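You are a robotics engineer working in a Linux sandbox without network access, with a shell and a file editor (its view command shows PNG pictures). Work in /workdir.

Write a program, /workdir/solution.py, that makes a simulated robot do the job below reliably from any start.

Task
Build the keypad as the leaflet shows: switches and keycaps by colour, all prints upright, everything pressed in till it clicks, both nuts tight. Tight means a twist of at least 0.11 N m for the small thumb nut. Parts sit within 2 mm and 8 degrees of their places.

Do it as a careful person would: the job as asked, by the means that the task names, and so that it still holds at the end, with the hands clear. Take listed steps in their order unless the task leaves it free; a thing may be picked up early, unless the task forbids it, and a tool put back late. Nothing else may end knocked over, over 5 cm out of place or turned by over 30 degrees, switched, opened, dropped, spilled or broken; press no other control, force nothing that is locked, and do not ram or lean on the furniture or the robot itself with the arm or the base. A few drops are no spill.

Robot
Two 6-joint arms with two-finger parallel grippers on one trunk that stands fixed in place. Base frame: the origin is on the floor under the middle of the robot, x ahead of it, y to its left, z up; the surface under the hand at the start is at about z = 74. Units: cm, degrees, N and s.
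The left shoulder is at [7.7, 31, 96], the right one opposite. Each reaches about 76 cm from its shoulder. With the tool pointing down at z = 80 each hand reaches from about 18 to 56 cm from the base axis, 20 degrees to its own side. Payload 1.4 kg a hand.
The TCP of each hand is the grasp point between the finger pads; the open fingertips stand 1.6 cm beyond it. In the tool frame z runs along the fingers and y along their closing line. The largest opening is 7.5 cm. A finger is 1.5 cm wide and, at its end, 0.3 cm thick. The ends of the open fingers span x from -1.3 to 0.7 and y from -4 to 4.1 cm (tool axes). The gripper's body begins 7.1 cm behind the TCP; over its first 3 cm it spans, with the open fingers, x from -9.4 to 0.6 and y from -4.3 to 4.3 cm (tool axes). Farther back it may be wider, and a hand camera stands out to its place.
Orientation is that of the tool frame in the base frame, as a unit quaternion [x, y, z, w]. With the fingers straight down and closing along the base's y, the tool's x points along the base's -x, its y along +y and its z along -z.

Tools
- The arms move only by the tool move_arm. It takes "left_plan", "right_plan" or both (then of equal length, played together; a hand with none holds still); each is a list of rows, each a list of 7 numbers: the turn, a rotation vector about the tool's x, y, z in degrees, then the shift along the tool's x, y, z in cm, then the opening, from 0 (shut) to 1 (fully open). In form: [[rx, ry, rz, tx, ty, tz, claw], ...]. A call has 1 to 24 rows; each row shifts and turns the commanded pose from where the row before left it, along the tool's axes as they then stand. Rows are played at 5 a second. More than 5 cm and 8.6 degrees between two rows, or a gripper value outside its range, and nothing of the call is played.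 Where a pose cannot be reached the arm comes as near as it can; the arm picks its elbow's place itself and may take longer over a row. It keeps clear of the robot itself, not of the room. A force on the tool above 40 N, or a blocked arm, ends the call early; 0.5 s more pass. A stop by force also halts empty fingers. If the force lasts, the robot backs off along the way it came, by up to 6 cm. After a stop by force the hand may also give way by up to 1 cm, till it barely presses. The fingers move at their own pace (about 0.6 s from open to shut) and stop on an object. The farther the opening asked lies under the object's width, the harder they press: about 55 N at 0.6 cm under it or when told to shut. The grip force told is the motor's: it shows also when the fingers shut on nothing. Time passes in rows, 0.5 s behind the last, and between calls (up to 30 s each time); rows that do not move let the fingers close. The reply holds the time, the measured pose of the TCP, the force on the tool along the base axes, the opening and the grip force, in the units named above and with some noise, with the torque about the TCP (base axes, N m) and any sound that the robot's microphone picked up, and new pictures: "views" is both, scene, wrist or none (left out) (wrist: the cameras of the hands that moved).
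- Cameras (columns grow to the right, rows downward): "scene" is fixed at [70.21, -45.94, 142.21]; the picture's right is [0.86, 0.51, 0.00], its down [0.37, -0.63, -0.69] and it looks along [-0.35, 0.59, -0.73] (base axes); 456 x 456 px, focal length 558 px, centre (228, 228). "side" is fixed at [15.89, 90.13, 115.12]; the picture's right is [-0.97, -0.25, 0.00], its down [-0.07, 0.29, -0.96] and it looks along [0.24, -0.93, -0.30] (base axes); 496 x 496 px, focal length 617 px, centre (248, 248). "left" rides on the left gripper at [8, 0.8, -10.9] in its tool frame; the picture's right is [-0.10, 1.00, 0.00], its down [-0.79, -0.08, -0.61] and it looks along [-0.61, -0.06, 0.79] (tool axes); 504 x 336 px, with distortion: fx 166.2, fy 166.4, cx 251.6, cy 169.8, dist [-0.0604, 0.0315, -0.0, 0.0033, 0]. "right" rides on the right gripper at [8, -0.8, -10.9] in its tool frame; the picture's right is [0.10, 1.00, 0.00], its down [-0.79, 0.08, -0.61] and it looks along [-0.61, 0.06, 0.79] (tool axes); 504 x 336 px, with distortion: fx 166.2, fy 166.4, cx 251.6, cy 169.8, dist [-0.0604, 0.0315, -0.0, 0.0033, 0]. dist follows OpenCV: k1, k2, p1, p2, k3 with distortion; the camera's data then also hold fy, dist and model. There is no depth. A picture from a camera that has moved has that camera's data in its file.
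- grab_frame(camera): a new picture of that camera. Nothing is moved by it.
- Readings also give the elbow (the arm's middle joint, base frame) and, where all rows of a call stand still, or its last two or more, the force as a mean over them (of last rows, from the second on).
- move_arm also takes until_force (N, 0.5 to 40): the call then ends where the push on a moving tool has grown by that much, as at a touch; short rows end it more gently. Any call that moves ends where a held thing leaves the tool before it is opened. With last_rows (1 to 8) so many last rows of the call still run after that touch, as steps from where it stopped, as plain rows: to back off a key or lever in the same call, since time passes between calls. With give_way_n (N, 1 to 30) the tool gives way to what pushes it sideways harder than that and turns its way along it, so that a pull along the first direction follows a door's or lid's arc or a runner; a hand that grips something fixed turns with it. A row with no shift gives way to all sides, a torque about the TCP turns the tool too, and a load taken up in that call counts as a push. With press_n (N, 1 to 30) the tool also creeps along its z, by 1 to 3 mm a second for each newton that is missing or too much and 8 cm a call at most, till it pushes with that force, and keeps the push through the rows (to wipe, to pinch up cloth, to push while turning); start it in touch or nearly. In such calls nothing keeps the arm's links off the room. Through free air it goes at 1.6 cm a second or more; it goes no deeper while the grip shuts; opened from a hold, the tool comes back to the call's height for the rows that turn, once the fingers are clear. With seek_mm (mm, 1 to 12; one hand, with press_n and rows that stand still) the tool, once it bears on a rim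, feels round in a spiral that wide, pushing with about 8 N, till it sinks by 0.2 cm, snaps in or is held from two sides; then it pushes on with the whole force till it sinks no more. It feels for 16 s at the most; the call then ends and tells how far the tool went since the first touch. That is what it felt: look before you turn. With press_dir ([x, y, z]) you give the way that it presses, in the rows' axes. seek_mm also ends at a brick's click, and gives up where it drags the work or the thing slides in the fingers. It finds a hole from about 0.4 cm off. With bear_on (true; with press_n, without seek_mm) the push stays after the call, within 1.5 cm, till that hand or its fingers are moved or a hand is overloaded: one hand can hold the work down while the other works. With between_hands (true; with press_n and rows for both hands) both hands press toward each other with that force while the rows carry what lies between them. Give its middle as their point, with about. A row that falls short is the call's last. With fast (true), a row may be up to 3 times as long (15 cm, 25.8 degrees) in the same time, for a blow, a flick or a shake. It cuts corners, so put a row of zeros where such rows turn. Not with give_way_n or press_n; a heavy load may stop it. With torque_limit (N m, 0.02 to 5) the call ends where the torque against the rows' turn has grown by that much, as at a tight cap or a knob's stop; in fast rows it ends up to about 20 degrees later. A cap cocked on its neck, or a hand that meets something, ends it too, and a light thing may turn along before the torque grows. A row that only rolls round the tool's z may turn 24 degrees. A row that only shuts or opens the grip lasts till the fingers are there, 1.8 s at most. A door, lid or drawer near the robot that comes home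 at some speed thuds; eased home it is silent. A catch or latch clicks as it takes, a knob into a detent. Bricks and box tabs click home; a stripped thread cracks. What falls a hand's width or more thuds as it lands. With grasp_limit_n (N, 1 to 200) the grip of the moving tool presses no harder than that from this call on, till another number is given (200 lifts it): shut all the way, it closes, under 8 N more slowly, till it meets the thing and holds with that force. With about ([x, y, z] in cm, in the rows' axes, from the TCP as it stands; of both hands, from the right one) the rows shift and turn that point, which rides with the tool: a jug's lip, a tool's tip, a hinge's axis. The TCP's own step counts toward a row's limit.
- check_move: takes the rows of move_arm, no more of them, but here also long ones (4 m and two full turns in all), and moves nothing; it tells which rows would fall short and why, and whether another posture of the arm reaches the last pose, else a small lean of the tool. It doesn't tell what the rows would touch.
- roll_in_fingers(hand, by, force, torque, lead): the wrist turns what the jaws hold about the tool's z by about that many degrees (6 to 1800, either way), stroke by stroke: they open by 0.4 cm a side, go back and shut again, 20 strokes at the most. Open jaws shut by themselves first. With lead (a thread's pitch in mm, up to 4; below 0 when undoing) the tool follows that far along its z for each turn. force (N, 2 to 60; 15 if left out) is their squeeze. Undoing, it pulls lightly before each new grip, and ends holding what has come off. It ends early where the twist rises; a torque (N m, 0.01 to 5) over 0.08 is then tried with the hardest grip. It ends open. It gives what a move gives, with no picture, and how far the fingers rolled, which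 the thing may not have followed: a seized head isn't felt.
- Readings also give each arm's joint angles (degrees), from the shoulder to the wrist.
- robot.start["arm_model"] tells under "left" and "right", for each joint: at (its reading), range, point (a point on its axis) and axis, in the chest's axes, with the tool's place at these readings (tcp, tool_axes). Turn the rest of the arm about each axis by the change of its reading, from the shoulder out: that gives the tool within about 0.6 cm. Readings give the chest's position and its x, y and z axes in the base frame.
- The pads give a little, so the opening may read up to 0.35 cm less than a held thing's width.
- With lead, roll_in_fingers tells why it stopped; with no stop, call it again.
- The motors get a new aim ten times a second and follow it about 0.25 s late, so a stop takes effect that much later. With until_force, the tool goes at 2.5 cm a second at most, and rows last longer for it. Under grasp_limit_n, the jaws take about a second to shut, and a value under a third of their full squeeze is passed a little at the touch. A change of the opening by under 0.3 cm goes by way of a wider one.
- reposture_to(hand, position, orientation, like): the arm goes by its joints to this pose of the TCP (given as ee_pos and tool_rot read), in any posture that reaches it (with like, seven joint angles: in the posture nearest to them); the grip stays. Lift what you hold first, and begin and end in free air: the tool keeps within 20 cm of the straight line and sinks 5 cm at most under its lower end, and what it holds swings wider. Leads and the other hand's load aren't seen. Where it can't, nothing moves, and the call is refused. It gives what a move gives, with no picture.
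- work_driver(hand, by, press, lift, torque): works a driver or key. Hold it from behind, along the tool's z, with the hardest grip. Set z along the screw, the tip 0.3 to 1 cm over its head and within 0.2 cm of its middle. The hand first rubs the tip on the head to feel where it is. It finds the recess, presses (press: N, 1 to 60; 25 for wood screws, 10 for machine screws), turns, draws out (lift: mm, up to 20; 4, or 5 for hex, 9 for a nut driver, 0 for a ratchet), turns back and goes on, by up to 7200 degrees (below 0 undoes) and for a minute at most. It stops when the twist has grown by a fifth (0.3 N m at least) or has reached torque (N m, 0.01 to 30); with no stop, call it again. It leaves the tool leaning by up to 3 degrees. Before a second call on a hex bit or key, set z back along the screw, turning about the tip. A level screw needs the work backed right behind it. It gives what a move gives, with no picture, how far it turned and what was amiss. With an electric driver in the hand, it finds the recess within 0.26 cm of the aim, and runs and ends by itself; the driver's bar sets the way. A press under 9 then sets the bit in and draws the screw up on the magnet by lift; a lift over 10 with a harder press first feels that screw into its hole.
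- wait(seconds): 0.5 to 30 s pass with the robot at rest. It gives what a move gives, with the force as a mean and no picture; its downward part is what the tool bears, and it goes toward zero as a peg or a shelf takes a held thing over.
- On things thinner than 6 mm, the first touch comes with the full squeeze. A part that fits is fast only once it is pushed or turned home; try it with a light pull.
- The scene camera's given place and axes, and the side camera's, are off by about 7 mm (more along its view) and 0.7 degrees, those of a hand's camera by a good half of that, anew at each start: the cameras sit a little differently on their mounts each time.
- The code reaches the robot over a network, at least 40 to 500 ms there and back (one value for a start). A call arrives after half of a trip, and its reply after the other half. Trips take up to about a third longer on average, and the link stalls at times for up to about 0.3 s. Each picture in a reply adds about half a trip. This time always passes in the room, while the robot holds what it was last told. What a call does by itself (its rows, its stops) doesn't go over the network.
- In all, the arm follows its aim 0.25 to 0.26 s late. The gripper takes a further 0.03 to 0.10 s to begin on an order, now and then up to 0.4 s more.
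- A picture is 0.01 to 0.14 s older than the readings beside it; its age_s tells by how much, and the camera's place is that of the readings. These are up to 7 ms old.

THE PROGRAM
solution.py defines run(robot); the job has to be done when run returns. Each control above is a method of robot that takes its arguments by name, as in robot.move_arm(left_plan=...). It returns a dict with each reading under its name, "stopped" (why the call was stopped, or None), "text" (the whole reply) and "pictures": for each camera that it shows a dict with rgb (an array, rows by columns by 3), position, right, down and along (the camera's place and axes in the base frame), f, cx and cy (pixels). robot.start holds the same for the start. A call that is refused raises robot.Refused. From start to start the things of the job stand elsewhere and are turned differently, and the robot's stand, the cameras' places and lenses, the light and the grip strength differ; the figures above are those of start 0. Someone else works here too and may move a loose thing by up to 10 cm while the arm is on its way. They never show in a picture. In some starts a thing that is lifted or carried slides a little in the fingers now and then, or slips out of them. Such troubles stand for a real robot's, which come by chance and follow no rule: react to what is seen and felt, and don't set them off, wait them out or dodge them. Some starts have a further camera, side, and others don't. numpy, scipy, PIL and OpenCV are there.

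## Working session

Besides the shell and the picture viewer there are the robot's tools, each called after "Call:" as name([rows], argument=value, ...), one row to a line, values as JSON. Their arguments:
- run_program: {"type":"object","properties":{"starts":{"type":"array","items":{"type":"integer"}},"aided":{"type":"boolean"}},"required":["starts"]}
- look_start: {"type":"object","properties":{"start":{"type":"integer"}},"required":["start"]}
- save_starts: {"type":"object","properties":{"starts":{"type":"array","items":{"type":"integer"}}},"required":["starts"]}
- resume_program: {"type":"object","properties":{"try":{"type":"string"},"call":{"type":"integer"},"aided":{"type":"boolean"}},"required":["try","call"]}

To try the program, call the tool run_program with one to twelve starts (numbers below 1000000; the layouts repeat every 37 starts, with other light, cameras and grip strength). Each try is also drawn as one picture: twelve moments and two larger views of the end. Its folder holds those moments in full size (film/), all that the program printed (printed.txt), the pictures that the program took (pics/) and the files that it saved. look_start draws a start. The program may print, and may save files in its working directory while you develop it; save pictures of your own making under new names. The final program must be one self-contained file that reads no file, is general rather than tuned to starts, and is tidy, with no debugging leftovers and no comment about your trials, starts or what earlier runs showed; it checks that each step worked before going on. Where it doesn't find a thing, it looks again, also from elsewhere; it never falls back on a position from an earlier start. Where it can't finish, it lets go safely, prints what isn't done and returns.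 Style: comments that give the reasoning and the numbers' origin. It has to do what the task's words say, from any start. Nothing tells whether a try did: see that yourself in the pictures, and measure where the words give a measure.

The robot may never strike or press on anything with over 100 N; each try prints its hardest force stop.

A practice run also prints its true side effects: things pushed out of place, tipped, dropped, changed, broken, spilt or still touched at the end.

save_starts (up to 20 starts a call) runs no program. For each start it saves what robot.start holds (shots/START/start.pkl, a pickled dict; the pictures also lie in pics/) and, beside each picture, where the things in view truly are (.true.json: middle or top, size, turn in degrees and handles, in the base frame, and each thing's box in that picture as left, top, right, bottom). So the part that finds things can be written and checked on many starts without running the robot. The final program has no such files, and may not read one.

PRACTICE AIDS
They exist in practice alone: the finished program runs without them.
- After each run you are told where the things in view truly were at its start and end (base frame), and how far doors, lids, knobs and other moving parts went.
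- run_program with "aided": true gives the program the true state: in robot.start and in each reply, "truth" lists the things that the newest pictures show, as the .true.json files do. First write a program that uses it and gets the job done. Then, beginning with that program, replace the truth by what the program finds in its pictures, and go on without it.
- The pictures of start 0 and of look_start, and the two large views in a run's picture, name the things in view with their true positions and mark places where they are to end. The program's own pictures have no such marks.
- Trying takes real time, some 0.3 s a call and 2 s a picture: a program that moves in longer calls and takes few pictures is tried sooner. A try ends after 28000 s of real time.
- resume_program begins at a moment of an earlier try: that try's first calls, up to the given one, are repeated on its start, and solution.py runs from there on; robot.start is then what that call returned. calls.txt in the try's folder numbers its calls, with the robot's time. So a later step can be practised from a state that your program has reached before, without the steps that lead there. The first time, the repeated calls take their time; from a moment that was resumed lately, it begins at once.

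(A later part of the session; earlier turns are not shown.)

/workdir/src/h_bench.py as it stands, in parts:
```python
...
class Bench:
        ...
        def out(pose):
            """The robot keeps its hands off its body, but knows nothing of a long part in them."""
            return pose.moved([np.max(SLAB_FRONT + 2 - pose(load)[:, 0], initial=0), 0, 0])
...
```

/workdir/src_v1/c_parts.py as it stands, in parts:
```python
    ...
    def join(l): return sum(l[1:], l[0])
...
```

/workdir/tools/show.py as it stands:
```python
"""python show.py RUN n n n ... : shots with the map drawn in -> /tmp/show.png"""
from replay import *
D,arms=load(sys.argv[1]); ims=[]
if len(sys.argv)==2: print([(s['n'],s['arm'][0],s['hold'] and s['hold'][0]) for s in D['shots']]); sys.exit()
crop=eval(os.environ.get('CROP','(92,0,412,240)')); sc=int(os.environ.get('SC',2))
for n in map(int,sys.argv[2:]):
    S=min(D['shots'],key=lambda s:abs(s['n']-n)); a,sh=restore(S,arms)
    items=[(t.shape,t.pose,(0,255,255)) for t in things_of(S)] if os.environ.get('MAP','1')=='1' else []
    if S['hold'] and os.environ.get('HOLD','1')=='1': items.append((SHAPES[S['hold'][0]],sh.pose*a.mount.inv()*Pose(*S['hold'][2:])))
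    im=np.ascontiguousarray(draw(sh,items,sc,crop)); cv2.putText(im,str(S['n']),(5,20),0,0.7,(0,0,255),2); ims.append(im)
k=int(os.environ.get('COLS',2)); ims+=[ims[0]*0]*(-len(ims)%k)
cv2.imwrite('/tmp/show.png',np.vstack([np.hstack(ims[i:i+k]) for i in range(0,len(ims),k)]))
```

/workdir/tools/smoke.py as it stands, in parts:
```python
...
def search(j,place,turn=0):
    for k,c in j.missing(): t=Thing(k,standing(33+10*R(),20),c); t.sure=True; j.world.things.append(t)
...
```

```bash
cd /workdir; sed -n '264,300p;397,420p;546,578p' runs/033_start50/log.txt | cut -c1-190
```

```text
PART white switch [46.67 9.08 73.99 yaw 35.3 tilt 0.1] votes [0.] [n 581 t 1069 real 1826 cpu 56 loose 0]
  plan white switch cost 1.75 left 270 0 (0, 0, 0) direct
  identify white switch -> white cap 0.43 votes [0.]
  lowered 0 [-0.23 -0.42  0.07] [ 0.09 -0.06  0.22]
  lowered 1 [-0.34 -0.62  0.07] [ 0.21 -0.15  0.09]
  grip 1.44 off [-0.27  0.1  -0.09] F [ 1.5 -1.   0.1]
  in hand  0.70 0.70 21 [-0.14 -0.19  0.16] [0.35 0.   0.  ]
  pad [32.82 9.62 74.06 yaw -98.0 tilt 0.2] (0.9, 104) slip [0.33 0.23 0.1 ] [-0.    0.05 -0.09] [n 596 t 1090 real 1853 cpu 58 loose 0]
  in hand  0.73 0.73 22 [-0.14 -0.29  0.08] [ 0.01 -0.01  0.  ]
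   ref aim [-0.35  0.05] at [-0.32  0.05 -0.18] F 3.30 
   tap aim [0. 0.] at [-0.16  0.03 -0.1 ] F 4.10 
   tap aim [0. 0.] at [-0.01 -0.21 -0.07] F 5.50 
   tap aim [0. 0.] at [-0.03 -0.15 -0.07] F 3.70 
   tap aim [0.02 0.  ] at [-0.16  0.06 -0.12] F 5.20 
   tap aim [0.02 0.  ] at [ 0.06 -0.01 -0.23] F 2.80 
   tap aim [-0.02  0.03] at [ 0.05 -0.01 -0.24] F 3.50 
   tap aim [-0.02  0.05] at [ 0.09  0.01 -0.24] F 3.30 
   tap aim [-0.02  0.05] at [ 0.05  0.   -0.23] F 4.10 
   tap aim [-0.02  0.08] at [ 0.07  0.03 -0.23] F 3.00 
   tap aim [-0.05  0.05] at [-0.1   0.12 -0.08] F 5.10 
   tap aim [-0.07 -0.03] at [-0.12  0.13 -0.09] F 4.20 
   tap aim [-0.07 -0.03] at [-0.01 -0.03 -0.21] F 2.40 
   tap aim [0.02 0.12] at [-0.04  0.16 -0.08] F 3.70 
  pad [32.85 9.67 74.07 yaw -97.9 tilt 0.2] (0.92, 114) slip [ 0.21  0.12 -0.02] [-0.01  0.07 -0.12] [n 618 t 1126 real 1932 cpu 58 loose 0]
  in hand  0.87 0.87 26 [-0.18 -0.24  0.25] [-0.01 -0.01  0.  ]
  pad [32.80 9.57 74.07 yaw -97.9 tilt 0.2] (0.81, 96) slip [ 0.17  0.27 -0.22] [-0.11 -0.08 -0.05] [n 620 t 1130 real 1938 cpu 58 loose 0]
   ref aim [-0.35  0.05] at [-0.39  0.08 -0.08] F 4.40 
   tap aim [-0.1  -0.05] at [-0.24 -0.02 -0.12] F 4.80 
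   tap aim [-0.07 -0.05] at [-0.05 -0.12 -0.25] F 3.90 
   tap aim [0.07 0.12] at [ 0.18  0.18 -0.1 ] F 4.40 
   tap aim [ 0.12 -0.1 ] at [ 0.25  0.02 -0.08] F 4.30 
   tap aim [ 0.12 -0.12] at [ 0.14  0.03 -0.06] F 4.20 
   tap aim [ 0.12 -0.12] at [ 0.11 -0.01 -0.07] F 4.80 
   tap aim [-0.07 -0.03] at [ 0.08  0.16 -0.08] F 4.20 
   tap aim [-0.07 -0.03] at [-0.16 -0.03 -0.08] F 5.00 
   tap aim [ 0.1  -0.12] at [-0.04 -0.1  -0.22] F 3.30 
   tap aim [ 0.12 -0.12] at [ 0.01 -0.1  -0.21] F 3.30 
PART blue cap [49.44 0.19 73.99 yaw 9.4 tilt 0.0] votes [ 8.66  1.68 10.98  1.74] [n 812 t 1419 real 2432 cpu 62 loose 0]
  plan blue cap cost 2.78 right 180 24 (0, 0, 0) direct
  identify blue cap -> blue cap 1.07 votes [ 9.95  1.85 12.53  1.9 ]
  lowered 0 [ 0.11 -0.03  0.03] [-0.02  0.11  0.1 ]
  lowered 1 [-0.   -0.03  0.  ] [ 0.03  0.17 -0.06]
  grip 1.69 off [-0.03  0.16  0.07] F [0.7 1.1 0.2]
  in hand  1.00 1.00 17 [0.12 0.02 0.08] [0.12 0.03 0.  ]
  pad [32.66 9.57 74.07 yaw -97.9 tilt 0.2] (0.67, 65) slip [-0.3   0.35  0.02] [-0.04 -0.01  0.08] [n 827 t 1444 real 2460 cpu 65 loose 0]
  in hand  1.00 1.00 17 [-0.15  0.13  0.14] [ 0. -0.  0.]
   ref aim [-0.35 -0.31] at [-0.27 -0.09  0.4 ] F 2.20 
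   tap aim [0. 0.] at [-0.09  0.15  0.04] F 3.50 
   tap aim [0. 0.] at [-0.04  0.15  0.05] F 3.50 
   tap aim [0. 0.] at [0.02 0.06 0.07] F 3.50 
   tap aim [ 0.   -0.05] at [0.03 0.09 0.05] F 3.90 
   tap aim [ 0.   -0.05] at [0.11 0.1  0.01] F 2.90 
   tap aim [ 0.   -0.05] at [0.1  0.01 0.04] F 2.90 
   tap aim [-0.02 -0.05] at [0.05 0.   0.05] F 3.30 
   tap aim [-0.05 -0.05] at [ 0.07 -0.08  0.07] F 2.10 
   tap aim [-0.07 -0.03] at [-0.09 -0.23  0.06] F 3.50 
   tap aim [-0.07 -0.03] at [-0.05 -0.1   0.05] F 4.60 
   tap aim [-0.07  0.  ] at [ 0.   -0.11  0.06] F 2.70 
   tap aim [-0.07  0.  ] at [-0.11 -0.02  0.07] F 3.10 
   tap aim [-0.07  0.03] at [-0.06  0.02  0.05] F 3.10 
  pad [32.81 9.61 74.07 yaw -97.9 tilt 0.2] (0.84, 70) slip [-0.08  0.05  0.12] [ 0.   -0.   -0.18] [n 849 t 1479 real 2528 cpu 65 loose 0]
PART orange cap [48.84 -11.86 73.99 yaw 41.5 tilt 0.1] votes [11.37 12.6  11.39 14.51] [n 1075 t 1827 real 3029 cpu 73 loose 0]
  plan orange cap cost 1.88 right 180 8 (0, 0, 0) direct
  identify orange cap -> orange cap 1.06 votes [12.53 13.88 12.54 15.84]
  lowered 0 [ 0.18 -0.58 -0.21] [0.26 0.2  0.15]
  lowered 1 [-0.21  0.2  -0.04] [-0.12  0.03 -0.06]
  grip 1.69 off [-0.1   0.07  0.07] F [1.  0.2 1.1]
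  in hand  1.00 1.00 14 [-0.04  0.08  0.33] [-0.08  0.01  0.  ]
  pad [32.73 9.59 74.07 yaw -98.1 tilt 0.2] (0.72, 93) slip [-0.19  0.1   0.3 ] [ 0.02  0.03 -0.07] [n 1090 t 1852 real 3057 cpu 75 loose 0]
  in hand  0.93 0.93 13 [-0.    0.02  0.19] [0.02 0.01 0.  ]
   ref aim [-0.35 -0.3 ] at [0.   0.24 1.04] F 5.40 
   tap aim [0. 0.] at [ 0.01 -0.35 -0.09] F 4.10 
  IN orange cap right residual [ 0.45 -0.04 -0.12] [0.46 0.04 0.07] [n 1097 t 1861 real 3076 cpu 75 loose 0]
  lowered 0 [-0.05  0.14  0.07] [ 0.01 -0.01 -0.17]
   touch orange cap right 8 [ 0.17  0.02 -0.57] F [-0.2 -2.4  4.6] 
   poke 8 orange cap [ 0.13 -0.15 -0.43] F [-0.9 -1.4  8.7]  [n 1109 t 1875 real 3101 cpu 75 loose 0]
   poke 14 orange cap [ 0.15 -0.2  -0.28] F [-0.3  0.1 14.4]  [n 1110 t 1877 real 3105 cpu 75 loose 0]
  pad [32.73 9.63 74.07 yaw -98.1 tilt 0.2] (0.84, 113) slip [ 0.02  0.02 -0.19] [-0.06 -0.04  0.03] [n 1117 t 1890 real 3121 cpu 76 loose 0]
  lowered 0 [0.12 0.2  0.18] [-0.04 -0.01 -0.08]
   touch orange cap left 0 [-0.09 -0.71 -0.36] F [1.2 0.5 7. ] 
   poke 8 orange cap [-0.16 -0.93 -0.23] F [0.9 0.6 6.2]  [n 1123 t 1898 real 3132 cpu 76 loose 0]
   poke 14 orange cap [-0.38 -1.52  0.77] F [2.8 0.4 5.3]  [n 1124 t 1899 real 3139 cpu 76 loose 0]
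  pad [32.73 9.60 74.07 yaw -98.1 tilt 0.2] (0.91, 115) slip [ 0.13 -0.08  0.03] [ 0.07  0.12 -0.02] [n 1129 t 1906 real 3148 cpu 76 loose 0]
  lowered 0 [-0.32 -0.54  0.17] [ 0.13 -0.11  0.07]
   touch orange cap left 0 [0.1  0.23 0.41] F [-0.4  1.   1.1] 
   poke 8 orange cap [0.19 0.71 0.87] F [-0.2 -0.1  3.5]  [n 1134 t 1913 real 3154 cpu 76 loose 0]
   poke 14 orange cap [0.22 0.72 0.95] F [ 1.4 -0.9  8.7]  [n 1135 t 1914 real 3156 cpu 76 loose 0]
  TAKE OUT orange cap
  pad [32.73 9.54 74.07 yaw -97.9 tilt 0.2] (0.65, 87) slip [-0.17  0.07  0.26] [-0.05  0.05 -0.07] [n 1140 t 1926 real 3170 cpu 76 loose 0]
  lowered 0 [-0.4   0.47  0.19] [-0.33  0.05 -0.08]
  lowered 1 [ 0.29 -0.12  0.23] [-0.01  0.02 -0.06]
  grip 1.01 off [-0.02  0.01  0.06] F [ 0.4 -0.1  1.4]
  TROUBLE the jaws did not close on the orange cap as they should [n 1149 t 1936 real 3187 cpu 76 loose 3]
SLACKEN left 48 [n 1152 t 1943 real 3199 cpu 79 loose 3]
```

```bash
cd /workdir/tools; CROP="(192,90,312,210)" SC=4 COLS=4 python show.py 033_start50 594 596 620 650 825 827 850 1088 1090 1110 1125 1143
```

```text
(no output)
```

View /tmp/show.png

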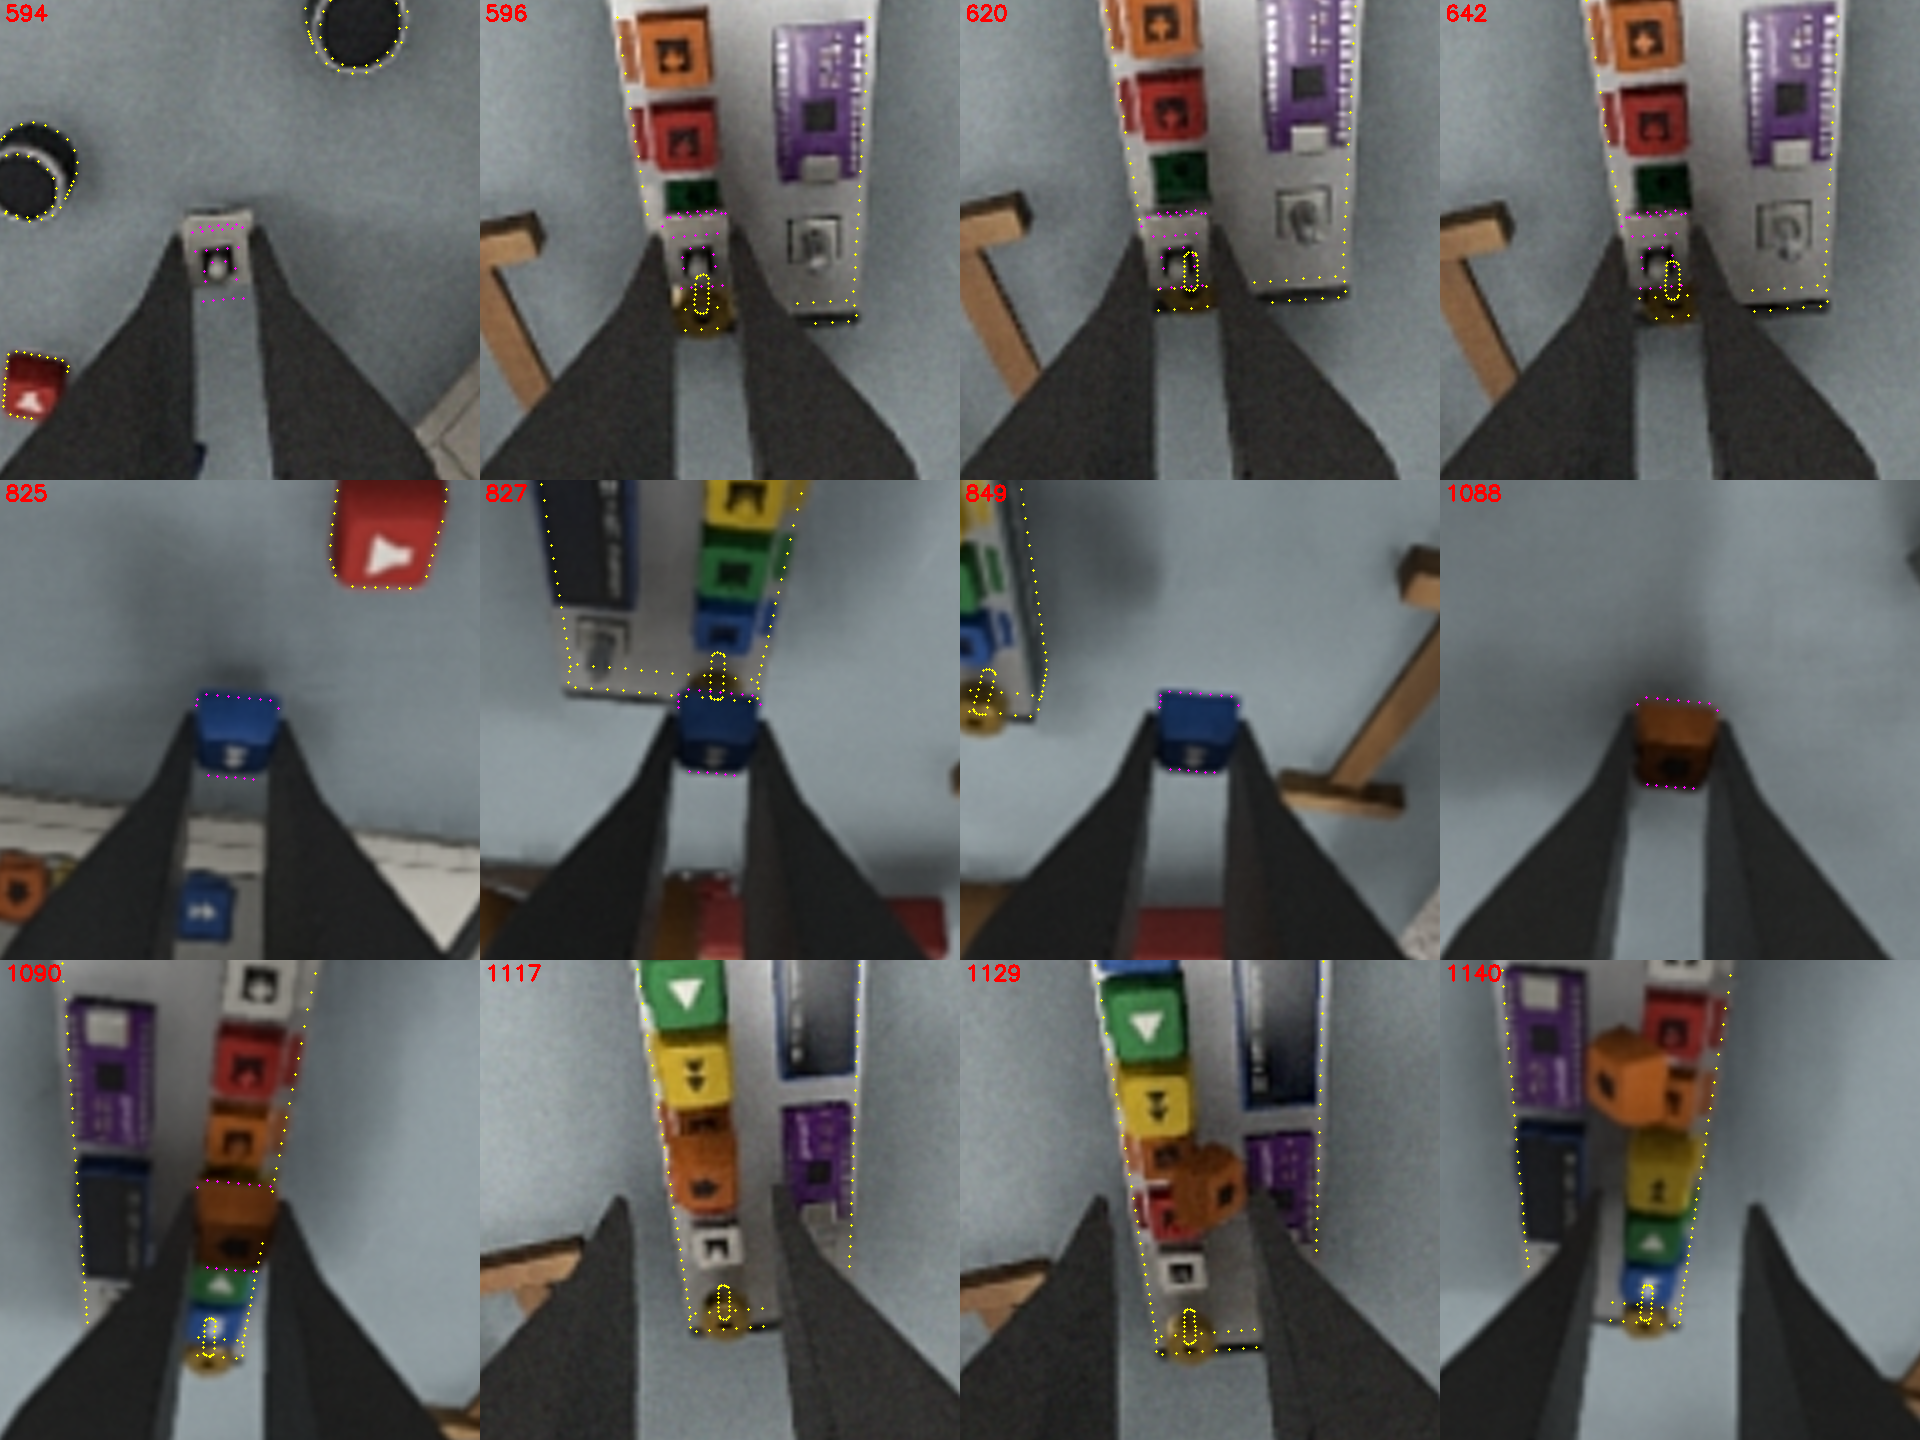

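```bash
cd /workdir/tools; cat > series.py <<'E'
import sys,glob,re
import numpy as np
run,pat=sys.argv[1],sys.argv[2]; mn=int(sys.argv[3]) if len(sys.argv)>3 else 0
def vec(s): return np.array([float(x) for x in s.split()])
for d in sorted(glob.glob(f'/workdir/runs/{run}_start*')):
    L=open(d+'/log.txt').read().split('\n'); cur=None; out=[]
    for l in L:
        if l.startswith('  plan'): w=l.split(); k=w.index('cost'); cur=dict(name=' '.join(w[1:k]),g=' '.join(w[k+2:k+5]),t=[],h=[],res=''); out.append(cur)
        if not cur: continue
        if l.startswith('  pad') and not cur['res']: yaw=np.radians(float(l.split('yaw')[1].split()[0])); R=np.array([[np.cos(yaw),-np.sin(yaw)],[np.sin(yaw),np.cos(yaw)]])
        if l.startswith('  in hand'): cur['h'].append(vec(re.findall(r'\[(.*?)\]',l)[1])[0])
        if l.startswith(('   ref','   tap')):
            a=vec(re.findall(r'\[(.*?)\]',l)[1]); p=a[:2]@R
            cur['t'].append(('R' if 'ref' in l else '')+f'{p[0]*100:.0f},{p[1]*100:.0f}:{a[2]*100:.0f}'+('!' if 'pop' in l else '')+('*' if 'snap' in l else ''))
        if l.startswith('   press') and cur['t']: cur['t'][-1]+=f"p{float(l.split()[2])*100:.0f}"
        if l.startswith('  IN'): cur['res']='IN'+str((vec(re.findall(r'\[(.*?)\]',l)[1])*100).round().astype(int))
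        if l.startswith('   poke'): cur['res']+=' p'+('*' if 'snap' in l else '')
        if 'TROUBLE' in l and not cur['res']: cur['res']='X'
    for c in out:
        if re.search(pat,c['name']) and len(c['t'])>mn: print(d[-2:],c['name'],c['g'],'h',f"{c['h'][0]*100:.0f}",'|',' '.join(c['t'][:int(sys.argv[4]) if len(sys.argv)>4 else 99]),c['res'][:34])
E
python series.py 033 cap 0 16
```

```text
19 blue cap right 0 8 h 2 | R42,-36:7 12,2:-25 IN[ 6  4 -7] p p*
19 green cap right 0 8 h -4 | R32,-29:1 0,3:-27 IN[-6  7 -9] p p*
19 yellow cap right 0 8 h -1 | R40,-34:-1 14,4:-29 IN[  8   8 -11] p*
19 orange cap right 0 16 h 6 | R52,-26:-1 7,-8:-26 IN[ 1 -7 -9] p p*
19 red cap right 0 16 h 0 | R38,-43:8 17,-3:-24 IN[12 -1 -7] p p*
19 white cap left 0 -8 h -14 | R27,-37:-0 13,-11:-9 11,-0:-15! X p*
19 white cap left 0 -8 h 2 | R20,-4:-19 2,-6:-6 6,-6:-7 0,-3:-7 -0,1:-8 -1,-5:-2 -1,-0:-6 -4,-2:-4 2,0:-6 -4,-1:-3 0,6:-6 4,4:-8 -0,7:-9 -5,5:-7 R17,-29:17 3,-6:-3 IN[-18  11  -5] p p*
38 blue cap left 0 24 h 1 | R16,-10:-6 9,-6:-10 5,-3:-9 12,-8:-11 3,-1:-10 5,-2:-13 2,-2:-12 2,-2:-12 2,0:-12 1,1:-12 6,-5:-13 -0,1:-12 0,-1:-11 -2,1:-12 R27,-23:14 -7,-12:-11 X
38 blue cap left 0 0 h -8 | R31,-26:12 22,12:-14 16,10:-29 IN[ 12  10 -10] p p*
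38 green cap left 0 0 h 17 | R25,-12:23 17,-12:-10 16,10:-31 IN[ 14  10 -12] p*
38 yellow cap right 180 16 h 6 | R27,-24:27 -17,2:-33 IN[-12   2 -16] p*
38 orange cap right 180 16 h 6 | R24,-19:17 -18,9:-29 IN[-13   8 -11] p p*
38 red cap right 180 8 h 2 | R30,-24:20 -12,8:-35 IN[ -9   9 -17] p*
38 white cap right 180 8 h 5 | R27,-16:10 -15,-6:-28 IN[-12  -6 -10] p*
39 blue cap right 180 8 h 3 | R6,-22:10 1,-4:-13 6,-5:-10 1,-1:-13 -3,3:-11 -6,6:-12 5,5:-9 -13,-1:-11 -19,-4:-12 -14,-3:-11 4,-8:-10 16,-1:-13 6,3:-10 8,8:-14 R38,-28:-7 6,-18:-10 IN[-15 -15  -8] p*
39 green cap left 0 0 h -4 | R36,-33:4 7,-11:-9 4,9:-30 IN[  0   9 -11] p p*
39 yellow cap left 0 0 h -5 | R31,-21:5 12,-20:-10 8,-16:-9 2,-11:-13 0,3:-13 5,16:-29 IN[  2  16 -10] p*
39 orange cap left 0 -8 h -0 | R30,-19:5 18,-14:-10 2,-1:-29 IN[ -3  -2 -10] p p*
39 red cap left 0 8 h 8 | R32,-21:-14 20,-11:-10 10,-5:-11 8,-3:-11 11,-5:-13 6,-2:-12 9,-4:-13 4,-0:-12 3,-1:-10 3,1:-11 3,1:-11 3,-1:-11 3,-7:-11 -1,0:-11 R26,-20:-12 6,3:-10 X
39 red cap left 0 0 h -16 | R35,-25:6 9,-27:-10 5,-18:-11 6,-5:-29 IN[  1  -5 -10] p p*
39 white cap left 0 16 h -12 | R22,-21:-7 12,-7:-9 11,-4:-10 8,-5:-12 8,-7:-11 10,-8:-11 3,-7:-11 8,-7:-11 4,2:-9 9,-8:-11 2,-2:-11 2,-1:-10 0,2:-11 1,2:-9 R19,-12:-10 8,-6:-11 X
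39 white cap left 0 0 h 8 | R14,-35:6 7,-3:-26 IN[ 3 -3 -7] p p*
40 blue cap right 180 0 h -3 | R35,-22:19 -5,1:-30 IN[  0   1 -11] p p*
40 green cap right 180 8 h -3 | R-14,17:91 8,-10:-19 IN[ 15 -12  -1] p p p p p p
40 green cap left 0 0 h 9 | R51,-20:11 -2,-17:-8 2,-9:-9 1,-1:-10 9,16:-30 IN[  3  15 -11] p p*
40 yellow cap right 180 0 h 3 | R23,-17:23 -1,0:-30 IN[  4  -1 -11] p*
40 orange cap right 180 8 h 4 | R29,-23:13 -12,5:-28 IN[-8  5 -9] p p*
40 red cap right 180 8 h -2 | R21,-18:7 -15,12:-32 IN[-11  12 -13] p*
40 white cap right 0 -8 h 2 | R9,-24:6 3,-1:-25 IN[-1 -1 -5] p p*
41 blue cap left 0 0 h 1 | R29,-26:2 3,12:-28 IN[-2 13 -9] p p*
41 green cap right 180 8 h -4 | R10,-2:-3 -0,-4:-7 2,-1:-6 -4,-8:-7 5,2:-10 3,-0:-7 -0,-1:-9 3,4:-8 -2,2:-6 -2,5:-5 -9,-4:-9 0,2:-7 -3,-6:-8 3,-2:-8 R35,-32:10 14,-27:-6 IN[-12   8 -10] p p*
41 yellow cap left 0 0 h -4 | R19,-16:-10 -0,-3:-13 -1,2:-10 1,-0:-12 7,-9:-12 2,-1:-14 -5,3:-15 0,2:-13 -3,-4:-10 4,2:-11 3,4:-11 -2,3:-11 -0,-1:-11 -7,-2:-11 R19,-8:-8 29,9:13 X
41 yellow cap left 0 0 h -7 | R27,-13:17 7,-14:-11 2,-9:-13 13,14:-31 IN[  8  14 -12] p p*
41 orange cap right 180 16 h -12 | R33,-38:7 2,-3:-12 2,-1:-13 0,3:-13 -3,-6:-12 1,-8:-11 -2,4:-10 1,16:-11 -15,10:-12 -16,11:-33 IN[-13   9 -15] p p*
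41 red cap left 0 0 h 8 | R16,-17:-22 R29,17:0 16,-14:-22 IN[ 12 -14  -3] p*
41 white cap right 180 8 h -11 | R20,-26:13 3,-11:-8 -17,10:-29 IN[-13   9 -10] p*
42 blue cap left 0 0 h 2 | R37,-27:16 2,5:-32 IN[ -2   5 -13] p p*
42 green cap left 0 0 h 16 | R26,-21:13 9,2:-28 IN[ 6  2 -9] p*
42 yellow cap left 0 0 h -19 | R27,-23:1 12,-9:-9 3,7:-27 IN[-2  7 -8] p*
42 orange cap left 0 8 h 4 | R18,-12:-21 5,-8:-9 4,-6:-11 6,-3:-7 -2,-3:-9 -3,-4:-11 -2,3:-9 1,1:-11 8,1:-10 -5,3:-11 1,3:-8 -2,4:-9 -2,3:-11 6,0:-7 R23,-11:-5 18,23:10 X
42 orange cap left 0 8 h 1 | R35,-10:3 2,-3:-27 IN[-4 -3 -9] p*
42 red cap left 0 8 h 5 | R28,-20:-11 10,-2:-7 7,-4:-9 -0,2:-9 1,0:-8 4,-2:-6 2,-3:-6 5,-7:-11 0,0:-8 -1,2:-9 -4,1:-9 -1,-5:-13 -3,3:-10 -3,5:-6 R20,-8:-9 12,-27:10 X
42 red cap left 0 8 h 0 | R18,-44:-6 11,7:-27 IN[ 7  8 -9] p*
43 blue cap right 180 8 h 8 | R35,-16:4 5,5:-10 -6,18:-11 -15,7:-27 IN[-12   6  -9] p p*
43 green cap right 180 8 h 2 | R4,3:-9 -2,2:-9 8,0:-10 1,0:-7 -2,-5:-10 -0,2:-10 -2,-0:-10 3,3:-9 -2,-0:-11 -4,-1:-7 -3,-0:-10 3,4:-12 -0,1:-10 -9,-7:-10 R30,-23:13 3,6:-8 IN[-20 -12  -8] p*
43 yellow cap right 180 8 h 10 | R27,7:6 11,2:-7 2,-1:-8 5,1:-9 -1,-2:-10 -2,-1:-10 5,4:-9 2,3:-10 2,-3:-10 -1,-0:-8 -4,-4:-10 2,7:-9 -8,1:-10 -3,-3:-9 R29,-27:15 -14,26:-15 X
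43 yellow cap right 180 8 h 8 | R20,-14:8 -1,1:-10 -8,-0:-10 11,-14:-10 -4,-10:-10 8,-7:-12 10,10:-7 -2,3:-9 -2,22:-9 5,14:-12 8,8:-11 -9,19:-5 -9,7:-10 4,-2:-10 R34,-26:-10 4,1:-8 IN[-38  -8 -12] p*
43 orange cap right 0 -8 h -8 | R33,-41:-2 8,2:-31 IN[  4   3 -11] p*
43 red cap right 180 8 h 0 | R30,-13:10 -5,-8:-13 -21,12:-27 IN[-17  10  -9] p*
43 white cap right 180 8 h 2 | R32,-33:-1 -2,6:-13 5,-2:-11 10,3:-12 -0,14:-8 9,-1:-14 3,9:-15 -1,-3:-11 -14,-4:-11 -1,-15:-14 -5,-5:-12 -26,-11:-28 IN[-23 -12 -10] p p*
48 blue cap left 0 16 h 4 | R15,-8:-14* IN[10 -7  4]
48 green cap right 180 16 h -19 | R35,-24:16 1,-13:-6 -6,2:-9 -8,16:-7 -15,5:-8 -8,7:-11 17,-4:-9 5,-19:-7 2,-17:-7 8,-0:-9 2,-3:-8 1,-2:-9 17,-7:-9 -1,16:-9 R49,-19:2 -5,10:-15 X
48 green cap right 180 16 h -10 | R21,-27:12 -3,-14:-13 -1,-13:-11 -2,-9:-13 -24,18:-32 IN[-21  20 -13] p*
48 yellow cap left 0 0 h 0 | R16,-21:-15 30,-4:11 2,-2:-8 3,6:-6 -1,-4:-9 -2,-3:-8 1,-1:-8 -5,0:-9 5,-2:-9 -7,5:-8 9,-7:-6 2,-2:-11 2,-3:-11 0,-2:-10 R37,-17:13 3,-6:-8 IN[ 1 22 -6] p p*
48 orange cap right 180 8 h -29 | R38,-1:17 -1,-1:-8 -3,2:-8 4,-11:-11 10,5:-7 -18,12:-8 -21,-8:-26 IN[-21  -8  -7] p*
48 red cap right 180 16 h -3 | R39,-26:18 -16,-4:-11 -16,-1:-12 -4,-1:-11 1,-7:-8 7,-15:-10 9,-6:-12 1,-1:-13 -14,5:-8 1,12:-15 5,15:-13 -11,-1:-10 8,11:-13 12,-1:-11 R56,-40:-3 -23,-19:-16 X
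48 red cap right 180 8 h 3 | R38,-26:-1 -7,1:-9 -6,1:-9 2,-9:-12 1,-2:-10 -2,4:-8 -11,6:-7 9,13:-9 -1,4:-9 11,8:-8 9,-2:-11 10,0:-7 -2,-12:-8 -2,-11:-6 R46,-23:-3 9,7:-19 IN[-26   1 -19] p*
48 white cap left 0 -8 h -3 | R24,-18:-30 R13,1:-33 6,6:-13 5,5:-12 4,7:-13 2,0:-10 2,-1:-10 4,-0:-11 2,0:-10 1,1:-9 5,-1:-9 2,-2:-10 3,-2:-12 -1,2:-10 R19,-6:-24* IN[14 -6 -4]
49 blue cap right 180 8 h 13 | R40,-34:-61 R44,18:-22 16,6:-69 IN[ 21   7 -51] p p p p p p
49 blue cap right 180 8 h 1 | R35,-26:-45 R42,18:-23 32,-11:-43 IN[ 38  -9 -25] p p p p p p
49 blue cap right 180 8 h 3 | R35,-31:-74 R51,10:-15 16,18:-69 IN[ 21  19 -51] p p p p p p
49 green cap right 180 8 h -8 | R18,-36:26 -3,-16:-3 -4,-13:-3 1,-16:-1 6,-1:-4 13,8:-8 6,7:-6 -10,4:-4 -2,2:-6 1,11:-5 -5,-1:-7 2,-10:-5 10,-9:-9 -17,1:-28 IN[-13   3  -9] p*
49 yellow cap right 180 8 h -0 | R25,-34:17 4,-15:-6 4,-10:-5 5,-9:-4 -0,-11:-4 -10,-4:-5 2,5:-3 5,5:-5 -8,11:-7 -20,14:-25 IN[-16  16  -7] p*
49 orange cap right 180 8 h 3 | R25,-38:11 16,-14:-9 23,-10:-7 11,-10:-9 16,3:-6 9,3:-9 1,0:-8 -2,-1:-9 -8,5:-8 -24,-11:-9 -20,7:-24 IN[-17   9  -5] p*
49 red cap right 180 8 h -3 | R36,-24:8 -3,-22:-11 -4,-16:-12 -8,-11:-10 -9,-1:-12 12,0:-10 -1,5:-11 1,-2:-12 -5,4:-12 10,7:-10 7,3:-12 -17,1:-31 IN[-13   3 -13] p*
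49 white cap right 180 8 h 12 | R-9,-35:89 14,-21:-21 IN[ 21 -22  -3] p p p p p p
50 blue cap right 180 24 h 12 | R13,-26:40 -14,-11:4 -14,-6:5 -6,1:7 -9,2:5 -11,10:1 -2,10:4 -1,5:5 7,8:7 24,-6:6 11,-4:5 11,2:6 3,-11:7 -1,-6:5 R17,-16:11 -17,-3:-13 X
50 blue cap right 180 16 h 0 | R-24,0:19* IN[-19   0  36] p*
50 green cap left 0 8 h -6 | R31,-20:10 17,-20:-11 15,-23:-10 22,10:-26 IN[19 10 -7] p p*
50 yellow cap left 0 0 h 16 | R27,-17:-17 4,-7:-12 8,-7:-12 4,-6:-13 3,0:-13 2,1:-12 0,-1:-12 -1,1:-11 1,-2:-12 4,-2:-11 0,-2:-10 -1,2:-10 -2,-2:-9 -3,-1:-11 R16,-15:-11 3,-3:-12 IN[11 -7 -9] p p*
50 orange cap right 180 8 h -8 | R-24,-3:104 35,6:-9 IN[46  4  7] p p p p p p p p p p p
50 red cap left 0 8 h -11 | R121,14:28 6,2:-24 IN[ 2  0 -6] p*
50 white cap right 180 8 h -5 | R7,-37:20 -11,4:-28 IN[ -6   4 -10] p*
57 blue cap right 180 0 h -3 | R17,-10:-6 17,-7:-10 14,-8:-9 12,-10:-9 13,-6:-8 14,-2:-10 17,-0:-9 5,-13:-5 12,-4:-9 10,-2:-7 2,-10:-7 4,-7:-9 11,3:-7 9,-5:-7 R25,-25:9 9,-11:-25 IN[ 13 -13  -6] p p*
57 green cap left 0 8 h 4 | R29,-29:10 12,-6:-30 IN[  9  -7 -12] p*
57 yellow cap right 180 8 h -7 | R34,-28:10 8,-14:-12 -11,10:-30 IN[ -6  10 -11] p p*
57 orange cap right 180 8 h -1 | R10,-1:3 -4,-8:-13 -6,-9:-13 1,-4:-12 -3,-3:-12 4,3:-11 2,1:-10 -1,1:-11 3,4:-12 -7,-5:-11 -3,-3:-11 1,3:-11 -1,2:-12 6,5:-12 R32,-27:9 11,-17:-10 IN[-10   3 -11] p*
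57 red cap left 0 8 h -4 | R38,-35:1 9,-15:-14 -1,-12:-11 4,16:-32 IN[  2  17 -14] p*
57 white cap right 180 8 h 3 | R29,-11:3 4,7:-9 6,-3:-10 -18,-1:-28 IN[-14  -1  -9] p*
```

```bash
cd /workdir/tools; python series.py 033 'switch|display|controller' 6 15; echo; python series.py 033 'knob|nut' 4 15; cat taps.py
```

```text
19 blue switch right 0 8 h 4 | R-5,-33:-21 -14,-17:-8 -6,-9:-8 -8,-9:-8 -6,10:-11 -4,11:-9 9,3:-10 -6,0:-13 -4,-3:-9 5,-2:-9 5,-1:-9 13,-14:-15 21,2:-11 13,15:-44p46 IN[  6  18 -11]
19 green switch right 0 16 h -11 | R1,-32:-29 R19,-11:-30 -3,-15:-11 -11,4:-10 -9,0:-10 -6,-0:-9 -8,1:-11 0,4:-10 2,6:-13 3,6:-12 12,0:-10 27,-20:-10 22,-25:-9 20,-23:-12 R3,-28:-14 X
19 yellow switch right 0 8 h -20 | R-4,-32:-33 R21,-12:-33 6,-6:-9 4,-1:-9 -3,-1:-9 -3,11:-11 -6,3:-11 -2,9:-13 3,8:-9 6,-16:-10 5,-20:-10 -18,3:-14 -14,-0:-11 2,7:-9 R6,-41:-13 IN[ 0 12 -3]
19 orange switch right 0 16 h -44 | R10,-29:-28 R25,-5:-26 7,-5:-13 3,-8:-14 -2,-6:-8 -3,13:-8 -9,15:-11 -12,20:-12 -3,4:-10 -1,8:-11 1,9:-11 -5,3:-7 11,9:-35p34 IN[-4  8  0]
19 white switch left 0 -8 h -7 | R3,-34:-13 5,-25:-6 8,-12:-9 -0,-11:-7 6,-9:-7 1,8:-9 7,10:-7 -6,2:-8 1,-2:-7 -7,1:-8 11,-2:-6 -10,-3:-8 -5,5:-9 -11,13:-12 R7,-35:-14 IN[ -6  17 -15] p*
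38 white switch left 0 24 h 1 | R7,-25:9 14,-13:-9 13,-13:-13 8,-5:-11 5,-5:-12 2,0:-12 -8,-5:-10 -3,5:-11 5,11:-31p45 IN[  0   8 -11]
39 orange switch right 0 0 h -10 | R9,-39:-15 -12,-5:-12 -12,-15:-11 -0,-12:-11 3,-14:-13 1,-10:-9 3,8:-35p35 IN[2 8 0] p*
40 display right 90 0 h 3 | R1,-50:-8 -8,-2:-7 -10,2:-9 -8,1:-8 -7,5:-6 5,-6:-9 4,-6:-10 5,9:-19 14,10:-52* IN[15  5 -7]
40 controller right 180 0 h 4 | R-3,-42:-8 -9,-19:-8 -12,-8:-7 -3,-2:-13 -1,-5:-12 -9,11:-10 11,3:-47p49 IN[ 10   3 -14]
40 red switch left 0 8 h -11 | R10,-32:-18 1,-10:-6 1,-12:-6 -3,-11:-9 -3,-10:-10 -1,-7:-7 2,9:-32p27 0,10:-32p27 IN[-4  6  8]
40 white switch right 90 0 h 5 | R15,-45:-27 R41,-10:-28 19,2:-9 -1,12:-11 5,-3:-12 -4,-1:-12 2,-10:-10 -8,-4:-11 -5,2:-22 -4,-2:-23 -5,-0:-22 1,10:-15 1,10:-15 -2,4:-21 R14,-31:-19 X
41 controller left 0 0 h 18 | R-7,-38:-8 14,13:-6 1,1:-17 0,3:-15 -1,-2:-16 -11,1:-10 -8,-3:-10 0,3:-6 -8,-8:-8 12,4:-11 6,-2:-16 -1,3:-13 4,-2:-16 -4,4:-17 R-7,-28:-7 X
42 controller left 0 16 h -7 | R2,-34:-23 15,-4:-7 6,1:-6 -9,-9:-12 1,-11:-10 -4,7:-3 6,-5:-6 -0,3:-9 -2,11:-11 -19,0:-18 -5,1:-50* IN[-10   1  -6]
42 blue switch left 270 0 h 12 | R2,-34:5 7,-15:-9 2,-14:-7 10,10:-7 8,6:-7 -7,-5:-5 -12,-8:-7 -4,-3:-7 -17,-1:-40p43 IN[-13   1  -8]
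43 blue switch left 270 16 h -10 | R-5,-38:-11 20,2:-7 7,-5:-8 4,-5:-8 8,-6:-8 4,4:-10 2,6:-11 -13,9:-31p47 IN[  2  -6 -14]
43 green switch right 0 0 h -7 | R13,-43:-32 R33,9:-30 -2,5:-9 -3,-2:-9 7,-26:-9 -6,-6:-27p22 -2,-5:-27p23 IN[-2 -9 12]
43 yellow switch right 90 0 h -2 | R3,-20:-4 17,-21:-13 19,-12:-13 3,-1:-12 -3,-5:-12 11,2:-15 -14,1:-14 -9,-5:-49p49 IN[-18 -11 -15]
43 white switch right 0 24 h -14 | R1,-32:-10 -4,-8:-12 -2,16:-13 -7,5:-13 -3,24:-10 4,8:-15 11,-3:-16 2,6:-14 2,-12:-13 1,-1:-11 -7,9:-14 -18,2:-10 -13,2:-13 4,-10:-15 R4,-42:-16 X
43 white switch right 0 0 h 40 | R3,-26:-16 9,-7:-9 9,5:-15 2,8:-14 6,16:-9 3,5:-9 -5,-2:-13 -6,-7:-11 -5,-4:-12 -18,8:-13 7,-27:-11 -18,-1:-24 -11,-0:-39p36 IN[-17  -6  -1]
48 display left 90 24 h -5 | R-2,-30:-1 -6,-19:-11 -12,-26:-14 6,-10:-13 12,-4:-12 3,18:-12 1,12:-15 1,4:-14 -15,3:-14 -7,4:-13 -4,-5:-13 4,-0:-14 -3,-9:-12 -1,-2:-13 X
48 white switch left 90 0 h 22 | R-5,-31:-0 1,-12:-6 3,-9:-9 4,1:-5 1,7:-5 -6,2:-8 -9,-1:-6 4,8:-49p45 IN[  9   8 -10]
49 orange switch left 0 16 h 25 | R-0,-22:7 -26,6:2 -32,6:-1 -7,-2:-5 2,-7:-8 -3,5:-6 -3,6:-3 5,3:-6 6,-10:-4 23,2:-1 8,-8:-5 -2,-10:-7 -1,15:-36p47 IN[  7  13 -13]
50 white switch left 270 0 h 35 | R-0,-32:-18 -1,-16:-10 21,2:-7 15,-1:-7 -4,-17:-12 0,6:-23 0,5:-24 -2,9:-24 -1,5:-23 -4,7:-23 -10,-12:-8 -11,-14:-9 3,-1:-21 -15,-6:-8 R-3,-40:-8 X
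50 white switch left 0 0 h 34 | R1,-11:-31 R16,-10:-31 3,-6:-14 0,-2:-16 1,-7:-17 0,-1:-16 1,0:-17 1,-2:-14 -4,0:-17 -1,3:-16 1,1:-16 -0,1:-16 -4,5:-16 9,-4:-14 R5,-12:-16 X
57 red switch right 0 0 h -13 | R5,-43:-28 R39,-12:-26 11,-4:-14 6,6:-13 -11,10:-16 -5,3:-14 -4,-3:-14 -1,-8:-13 7,1:-14 -14,-2:-19 6,-2:-14 -10,16:-14 0,16:-15 3,-10:-13 R2,-36:-15 X

19 knob right 0 0 h -2 | R-5,-21:-11 -6,-4:-8 -2,-3:-7 -0,3:-11 2,6:-15 9,0:-13 -6,2:-14 -2,-0:-16 3,-11:-11 3,12:-11 -14,16:-4 25,-19:-5 17,-6:-7 -7,-2:-19 R-2,-31:-6 IN[ 15  10 -11]
19 knob right 30 24 h -12 | R1,-41:-6 10,1:-19 5,-1:-23 7,2:-24 -2,-11:-21 6,-3:-24 -5,-9:-33p108 IN[ -6  -1 -17]
38 knob left 0 24 h -17 | R4,-25:-3 4,-3:-9 6,-8:-10 14,9:-11 10,8:-13 8,8:-11 6,5:-13 -15,-16:-11 -10,-8:-10 -14,5:-11 -15,8:-10 -11,6:-11 -8,13:-9 -2,10:-11 R7,-32:-13 IN[ 21  -3 -10]
39 knob right 0 0 h 17 | R14,-34:-11 -6,-8:-21 0,4:-18 1,9:-19 -3,-3:-22 7,-0:-22 -8,-5:-22 3,-12:-19 -6,-2:-21 6,2:-25 1,10:-18 -22,14:-12 11,-5:-20 8,-6:-20 X
39 knob left 30 0 h -12 | R1,-50:-20 0,-23:-13 -0,-20:-14 -8,-16:-13 -6,-14:-13 18,11:-11 5,5:-12 -0,-4:-12 -8,-2:-14 -8,5:-13 1,7:-13 8,5:-10 12,2:-11 12,-0:-11 R7,-29:-7 IN[  9 -21  -9]
42 knob left 300 24 h -3 | R-6,-50:-36 R35,-19:-36 6,-10:-13 15,-3:-13 6,4:-9 6,12:-14 8,-1:-17 -5,2:-16 -17,-16:-11 -25,-11:-12 -10,-10:-12 -15,7:-22 -2,6:-23 1,-1:-28p109 IN[ -5  -3 -17]
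43 knob right 60 0 h -0 | R2,-33:-27 R23,-15:-30 -5,-2:-24 4,0:-22 0,0:-23 4,5:-20 -8,5:-18 -2,-6:-22 8,-6:-20 -1,7:-25 4,6:-24 -5,-5:-44p102 IN[13  1 -9]
48 nut right 300 0 h -3 | R2,-37:-7 4,-4:-11 -0,5:-12 2,0:-11 -12,8:-8 -1,-5:-10 -15,2:-10 7,8:-10 -1,1:-11 2,-3:-10 -3,-14:-8 -11,-15:-9 -3,8:-11 8,5:-11 R17,-42:-7 IN[ 23  -1 -18]
48 knob left 60 0 h -9 | R-4,-38:-10 3,-12:-15 2,-8:-13 -6,-1:-20 -10,7:-26p103 IN[ -8   9 -10]
48 knob left 0 0 h 5 | R-8,-28:-10 6,4:-10 -6,6:-10 -3,4:-9 -5,-4:-12 -0,-7:-11 12,-2:-19 -15,-6:-9 -5,-1:-13 9,7:-14 21,-7:-19 -9,-3:-10 8,-10:-17 -2,18:-7 R-4,-31:-17 IN[ -7 -17  -3]
49 nut right 30 24 h -17 | R-9,-17:-21 4,-6:-7 9,-10:-8 5,-11:-9 -7,-10:-9 0,-6:-8 12,3:-6 1,-4:-4 -9,3:-11 -5,14:-34p51 IN[ -2  11 -21]
49 nut right 0 24 h 41 | R9,-16:-32 R48,7:-31 14,6:-11 3,-3:-13 -19,7:-37p30 IN[-11   1   0]
49 knob right 150 0 h -27 | R4,-15:-33 R36,-2:-18 17,-0:-15 18,-0:-17 7,-6:-23 -3,-6:-24 3,3:-19 -1,7:-25 1,8:-64p106 IN[ -5   2 -13]
50 nut right 120 -8 h -8 | R-7,-40:-12 -10,-11:-8 -1,-8:-9 -4,-6:-9 1,-5:-8 -7,-1:-11 7,-2:-9 12,7:-51p51 IN[ 26  23 -18]
50 knob left 270 0 h -11 | R-0,-33:-10 4,-1:-10 5,-2:-12 1,-3:-12 -0,-5:-13 -4,-5:-13 -16,14:-58p105 IN[-11   6 -12] p p p p p p p p p 
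57 nut left 120 0 h -4 | R-2,-51:-24 10,-10:-13 20,-7:-10 15,-1:-13 16,11:-11 -2,-8:-9 -7,-6:-12 1,3:-11 5,8:-11 -16,10:-56p50 IN[-10   4 -18]
57 nut right 90 0 h -9 | R3,-41:-16 -9,-1:-13 -13,-7:-12 -1,-7:-17 6,-1:-55p49 IN[  5  -2 -17]
57 knob right 90 8 h -8 | R-15,-23:1 -6,-10:-12 5,6:-19 -3,4:-19 9,-7:-14 -0,-3:-23 -6,-1:-20 -2,3:-22 3,8:-20 -12,5:-17 6,-1:-16 14,7:-19 6,-4:-18 2,6:-25 X
57 knob right 0 0 h -5 | R2,-35:-18 -11,-7:-10 -11,12:-11 -3,4:-20 4,-5:-22 16,6:-55p100 IN[16 12 -7]
57 knob right 0 0 h 3 | R-4,-33:-16 -7,-8:-11 1,-3:-12 -7,0:-13 -6,5:-12 13,-2:-24 14,1:-60p105 IN[ 23   4 -12]
"""one line per series of taps, in level tool axes (x toward the camera)"""
import sys,glob,pickle,numpy as np
np.set_printoptions(precision=2,suppress=True,linewidth=170,floatmode='fixed')
def series(run):
  for d in sorted(glob.glob(f'/workdir/runs/{run}_start*')):
    try: T=pickle.load(open(d+'/dev.pkl','rb'))['taps']
    except Exception as e: continue
    G=[]
    for t in T:
        if isinstance(t,str): G[-1]['ok']=True; continue
        if not G or G[-1]['ok'] or t[6] or t[0]!=G[-1]['t'][-1][0] or np.linalg.norm(t[2]-G[-1]['t'][-1][2])>1e-6 and not G[-1]['t'][-1][6]: G.append(dict(t=[],ok=False))
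        G[-1]['t'].append(t)
    for g in G:
        name,arm,p,R,_,PR=g['t'][0][:6]
        y=R[:,1].copy(); y[2]=0; y/=np.linalg.norm(y); x=np.cross(y,[0,0,-1.]); A=np.c_[x,y,[0,0,1]]
        W=np.array([t[4][3:]+t[2]-p for t in g['t']])
        yield dict(start=d.split('start')[1],name=name,kind=name.split()[-1],arm=arm,ok=g['ok'],L=W@A,P=W@PR,rot=np.degrees([t[4][:3]@A for t in g['t']]),lean=np.degrees(np.arcsin(R[:,2]@x)),head=np.degrees(np.arctan2(*(x@PR)[1::-1])),shift=(g['t'][-1][2]-p)@A)
if __name__=='__main__':
  least=int(sys.argv[2]) if len(sys.argv)>2 else 0
  for s in sorted(series(sys.argv[1]),key=lambda s:s['kind']):
    L=s['L']; m=L[:-1] if s['ok'] and len(L)>1 else L
    if len(L)>least: print(f"{s['start']:>3} {s['name'][:11]:11s} {s['arm'][0]} lean {s['lean']:3.0f} cam {s['head']:4.0f} n {len(L):2d} dz0 {L[0,2]:.2f} dz {np.median(m[:,2]):.2f}",('in %s pad %s'%(L[-1,:2],s['P'][-1,:2])) if s['ok'] else 'FAIL',s['rot'][-1].round(1))
```

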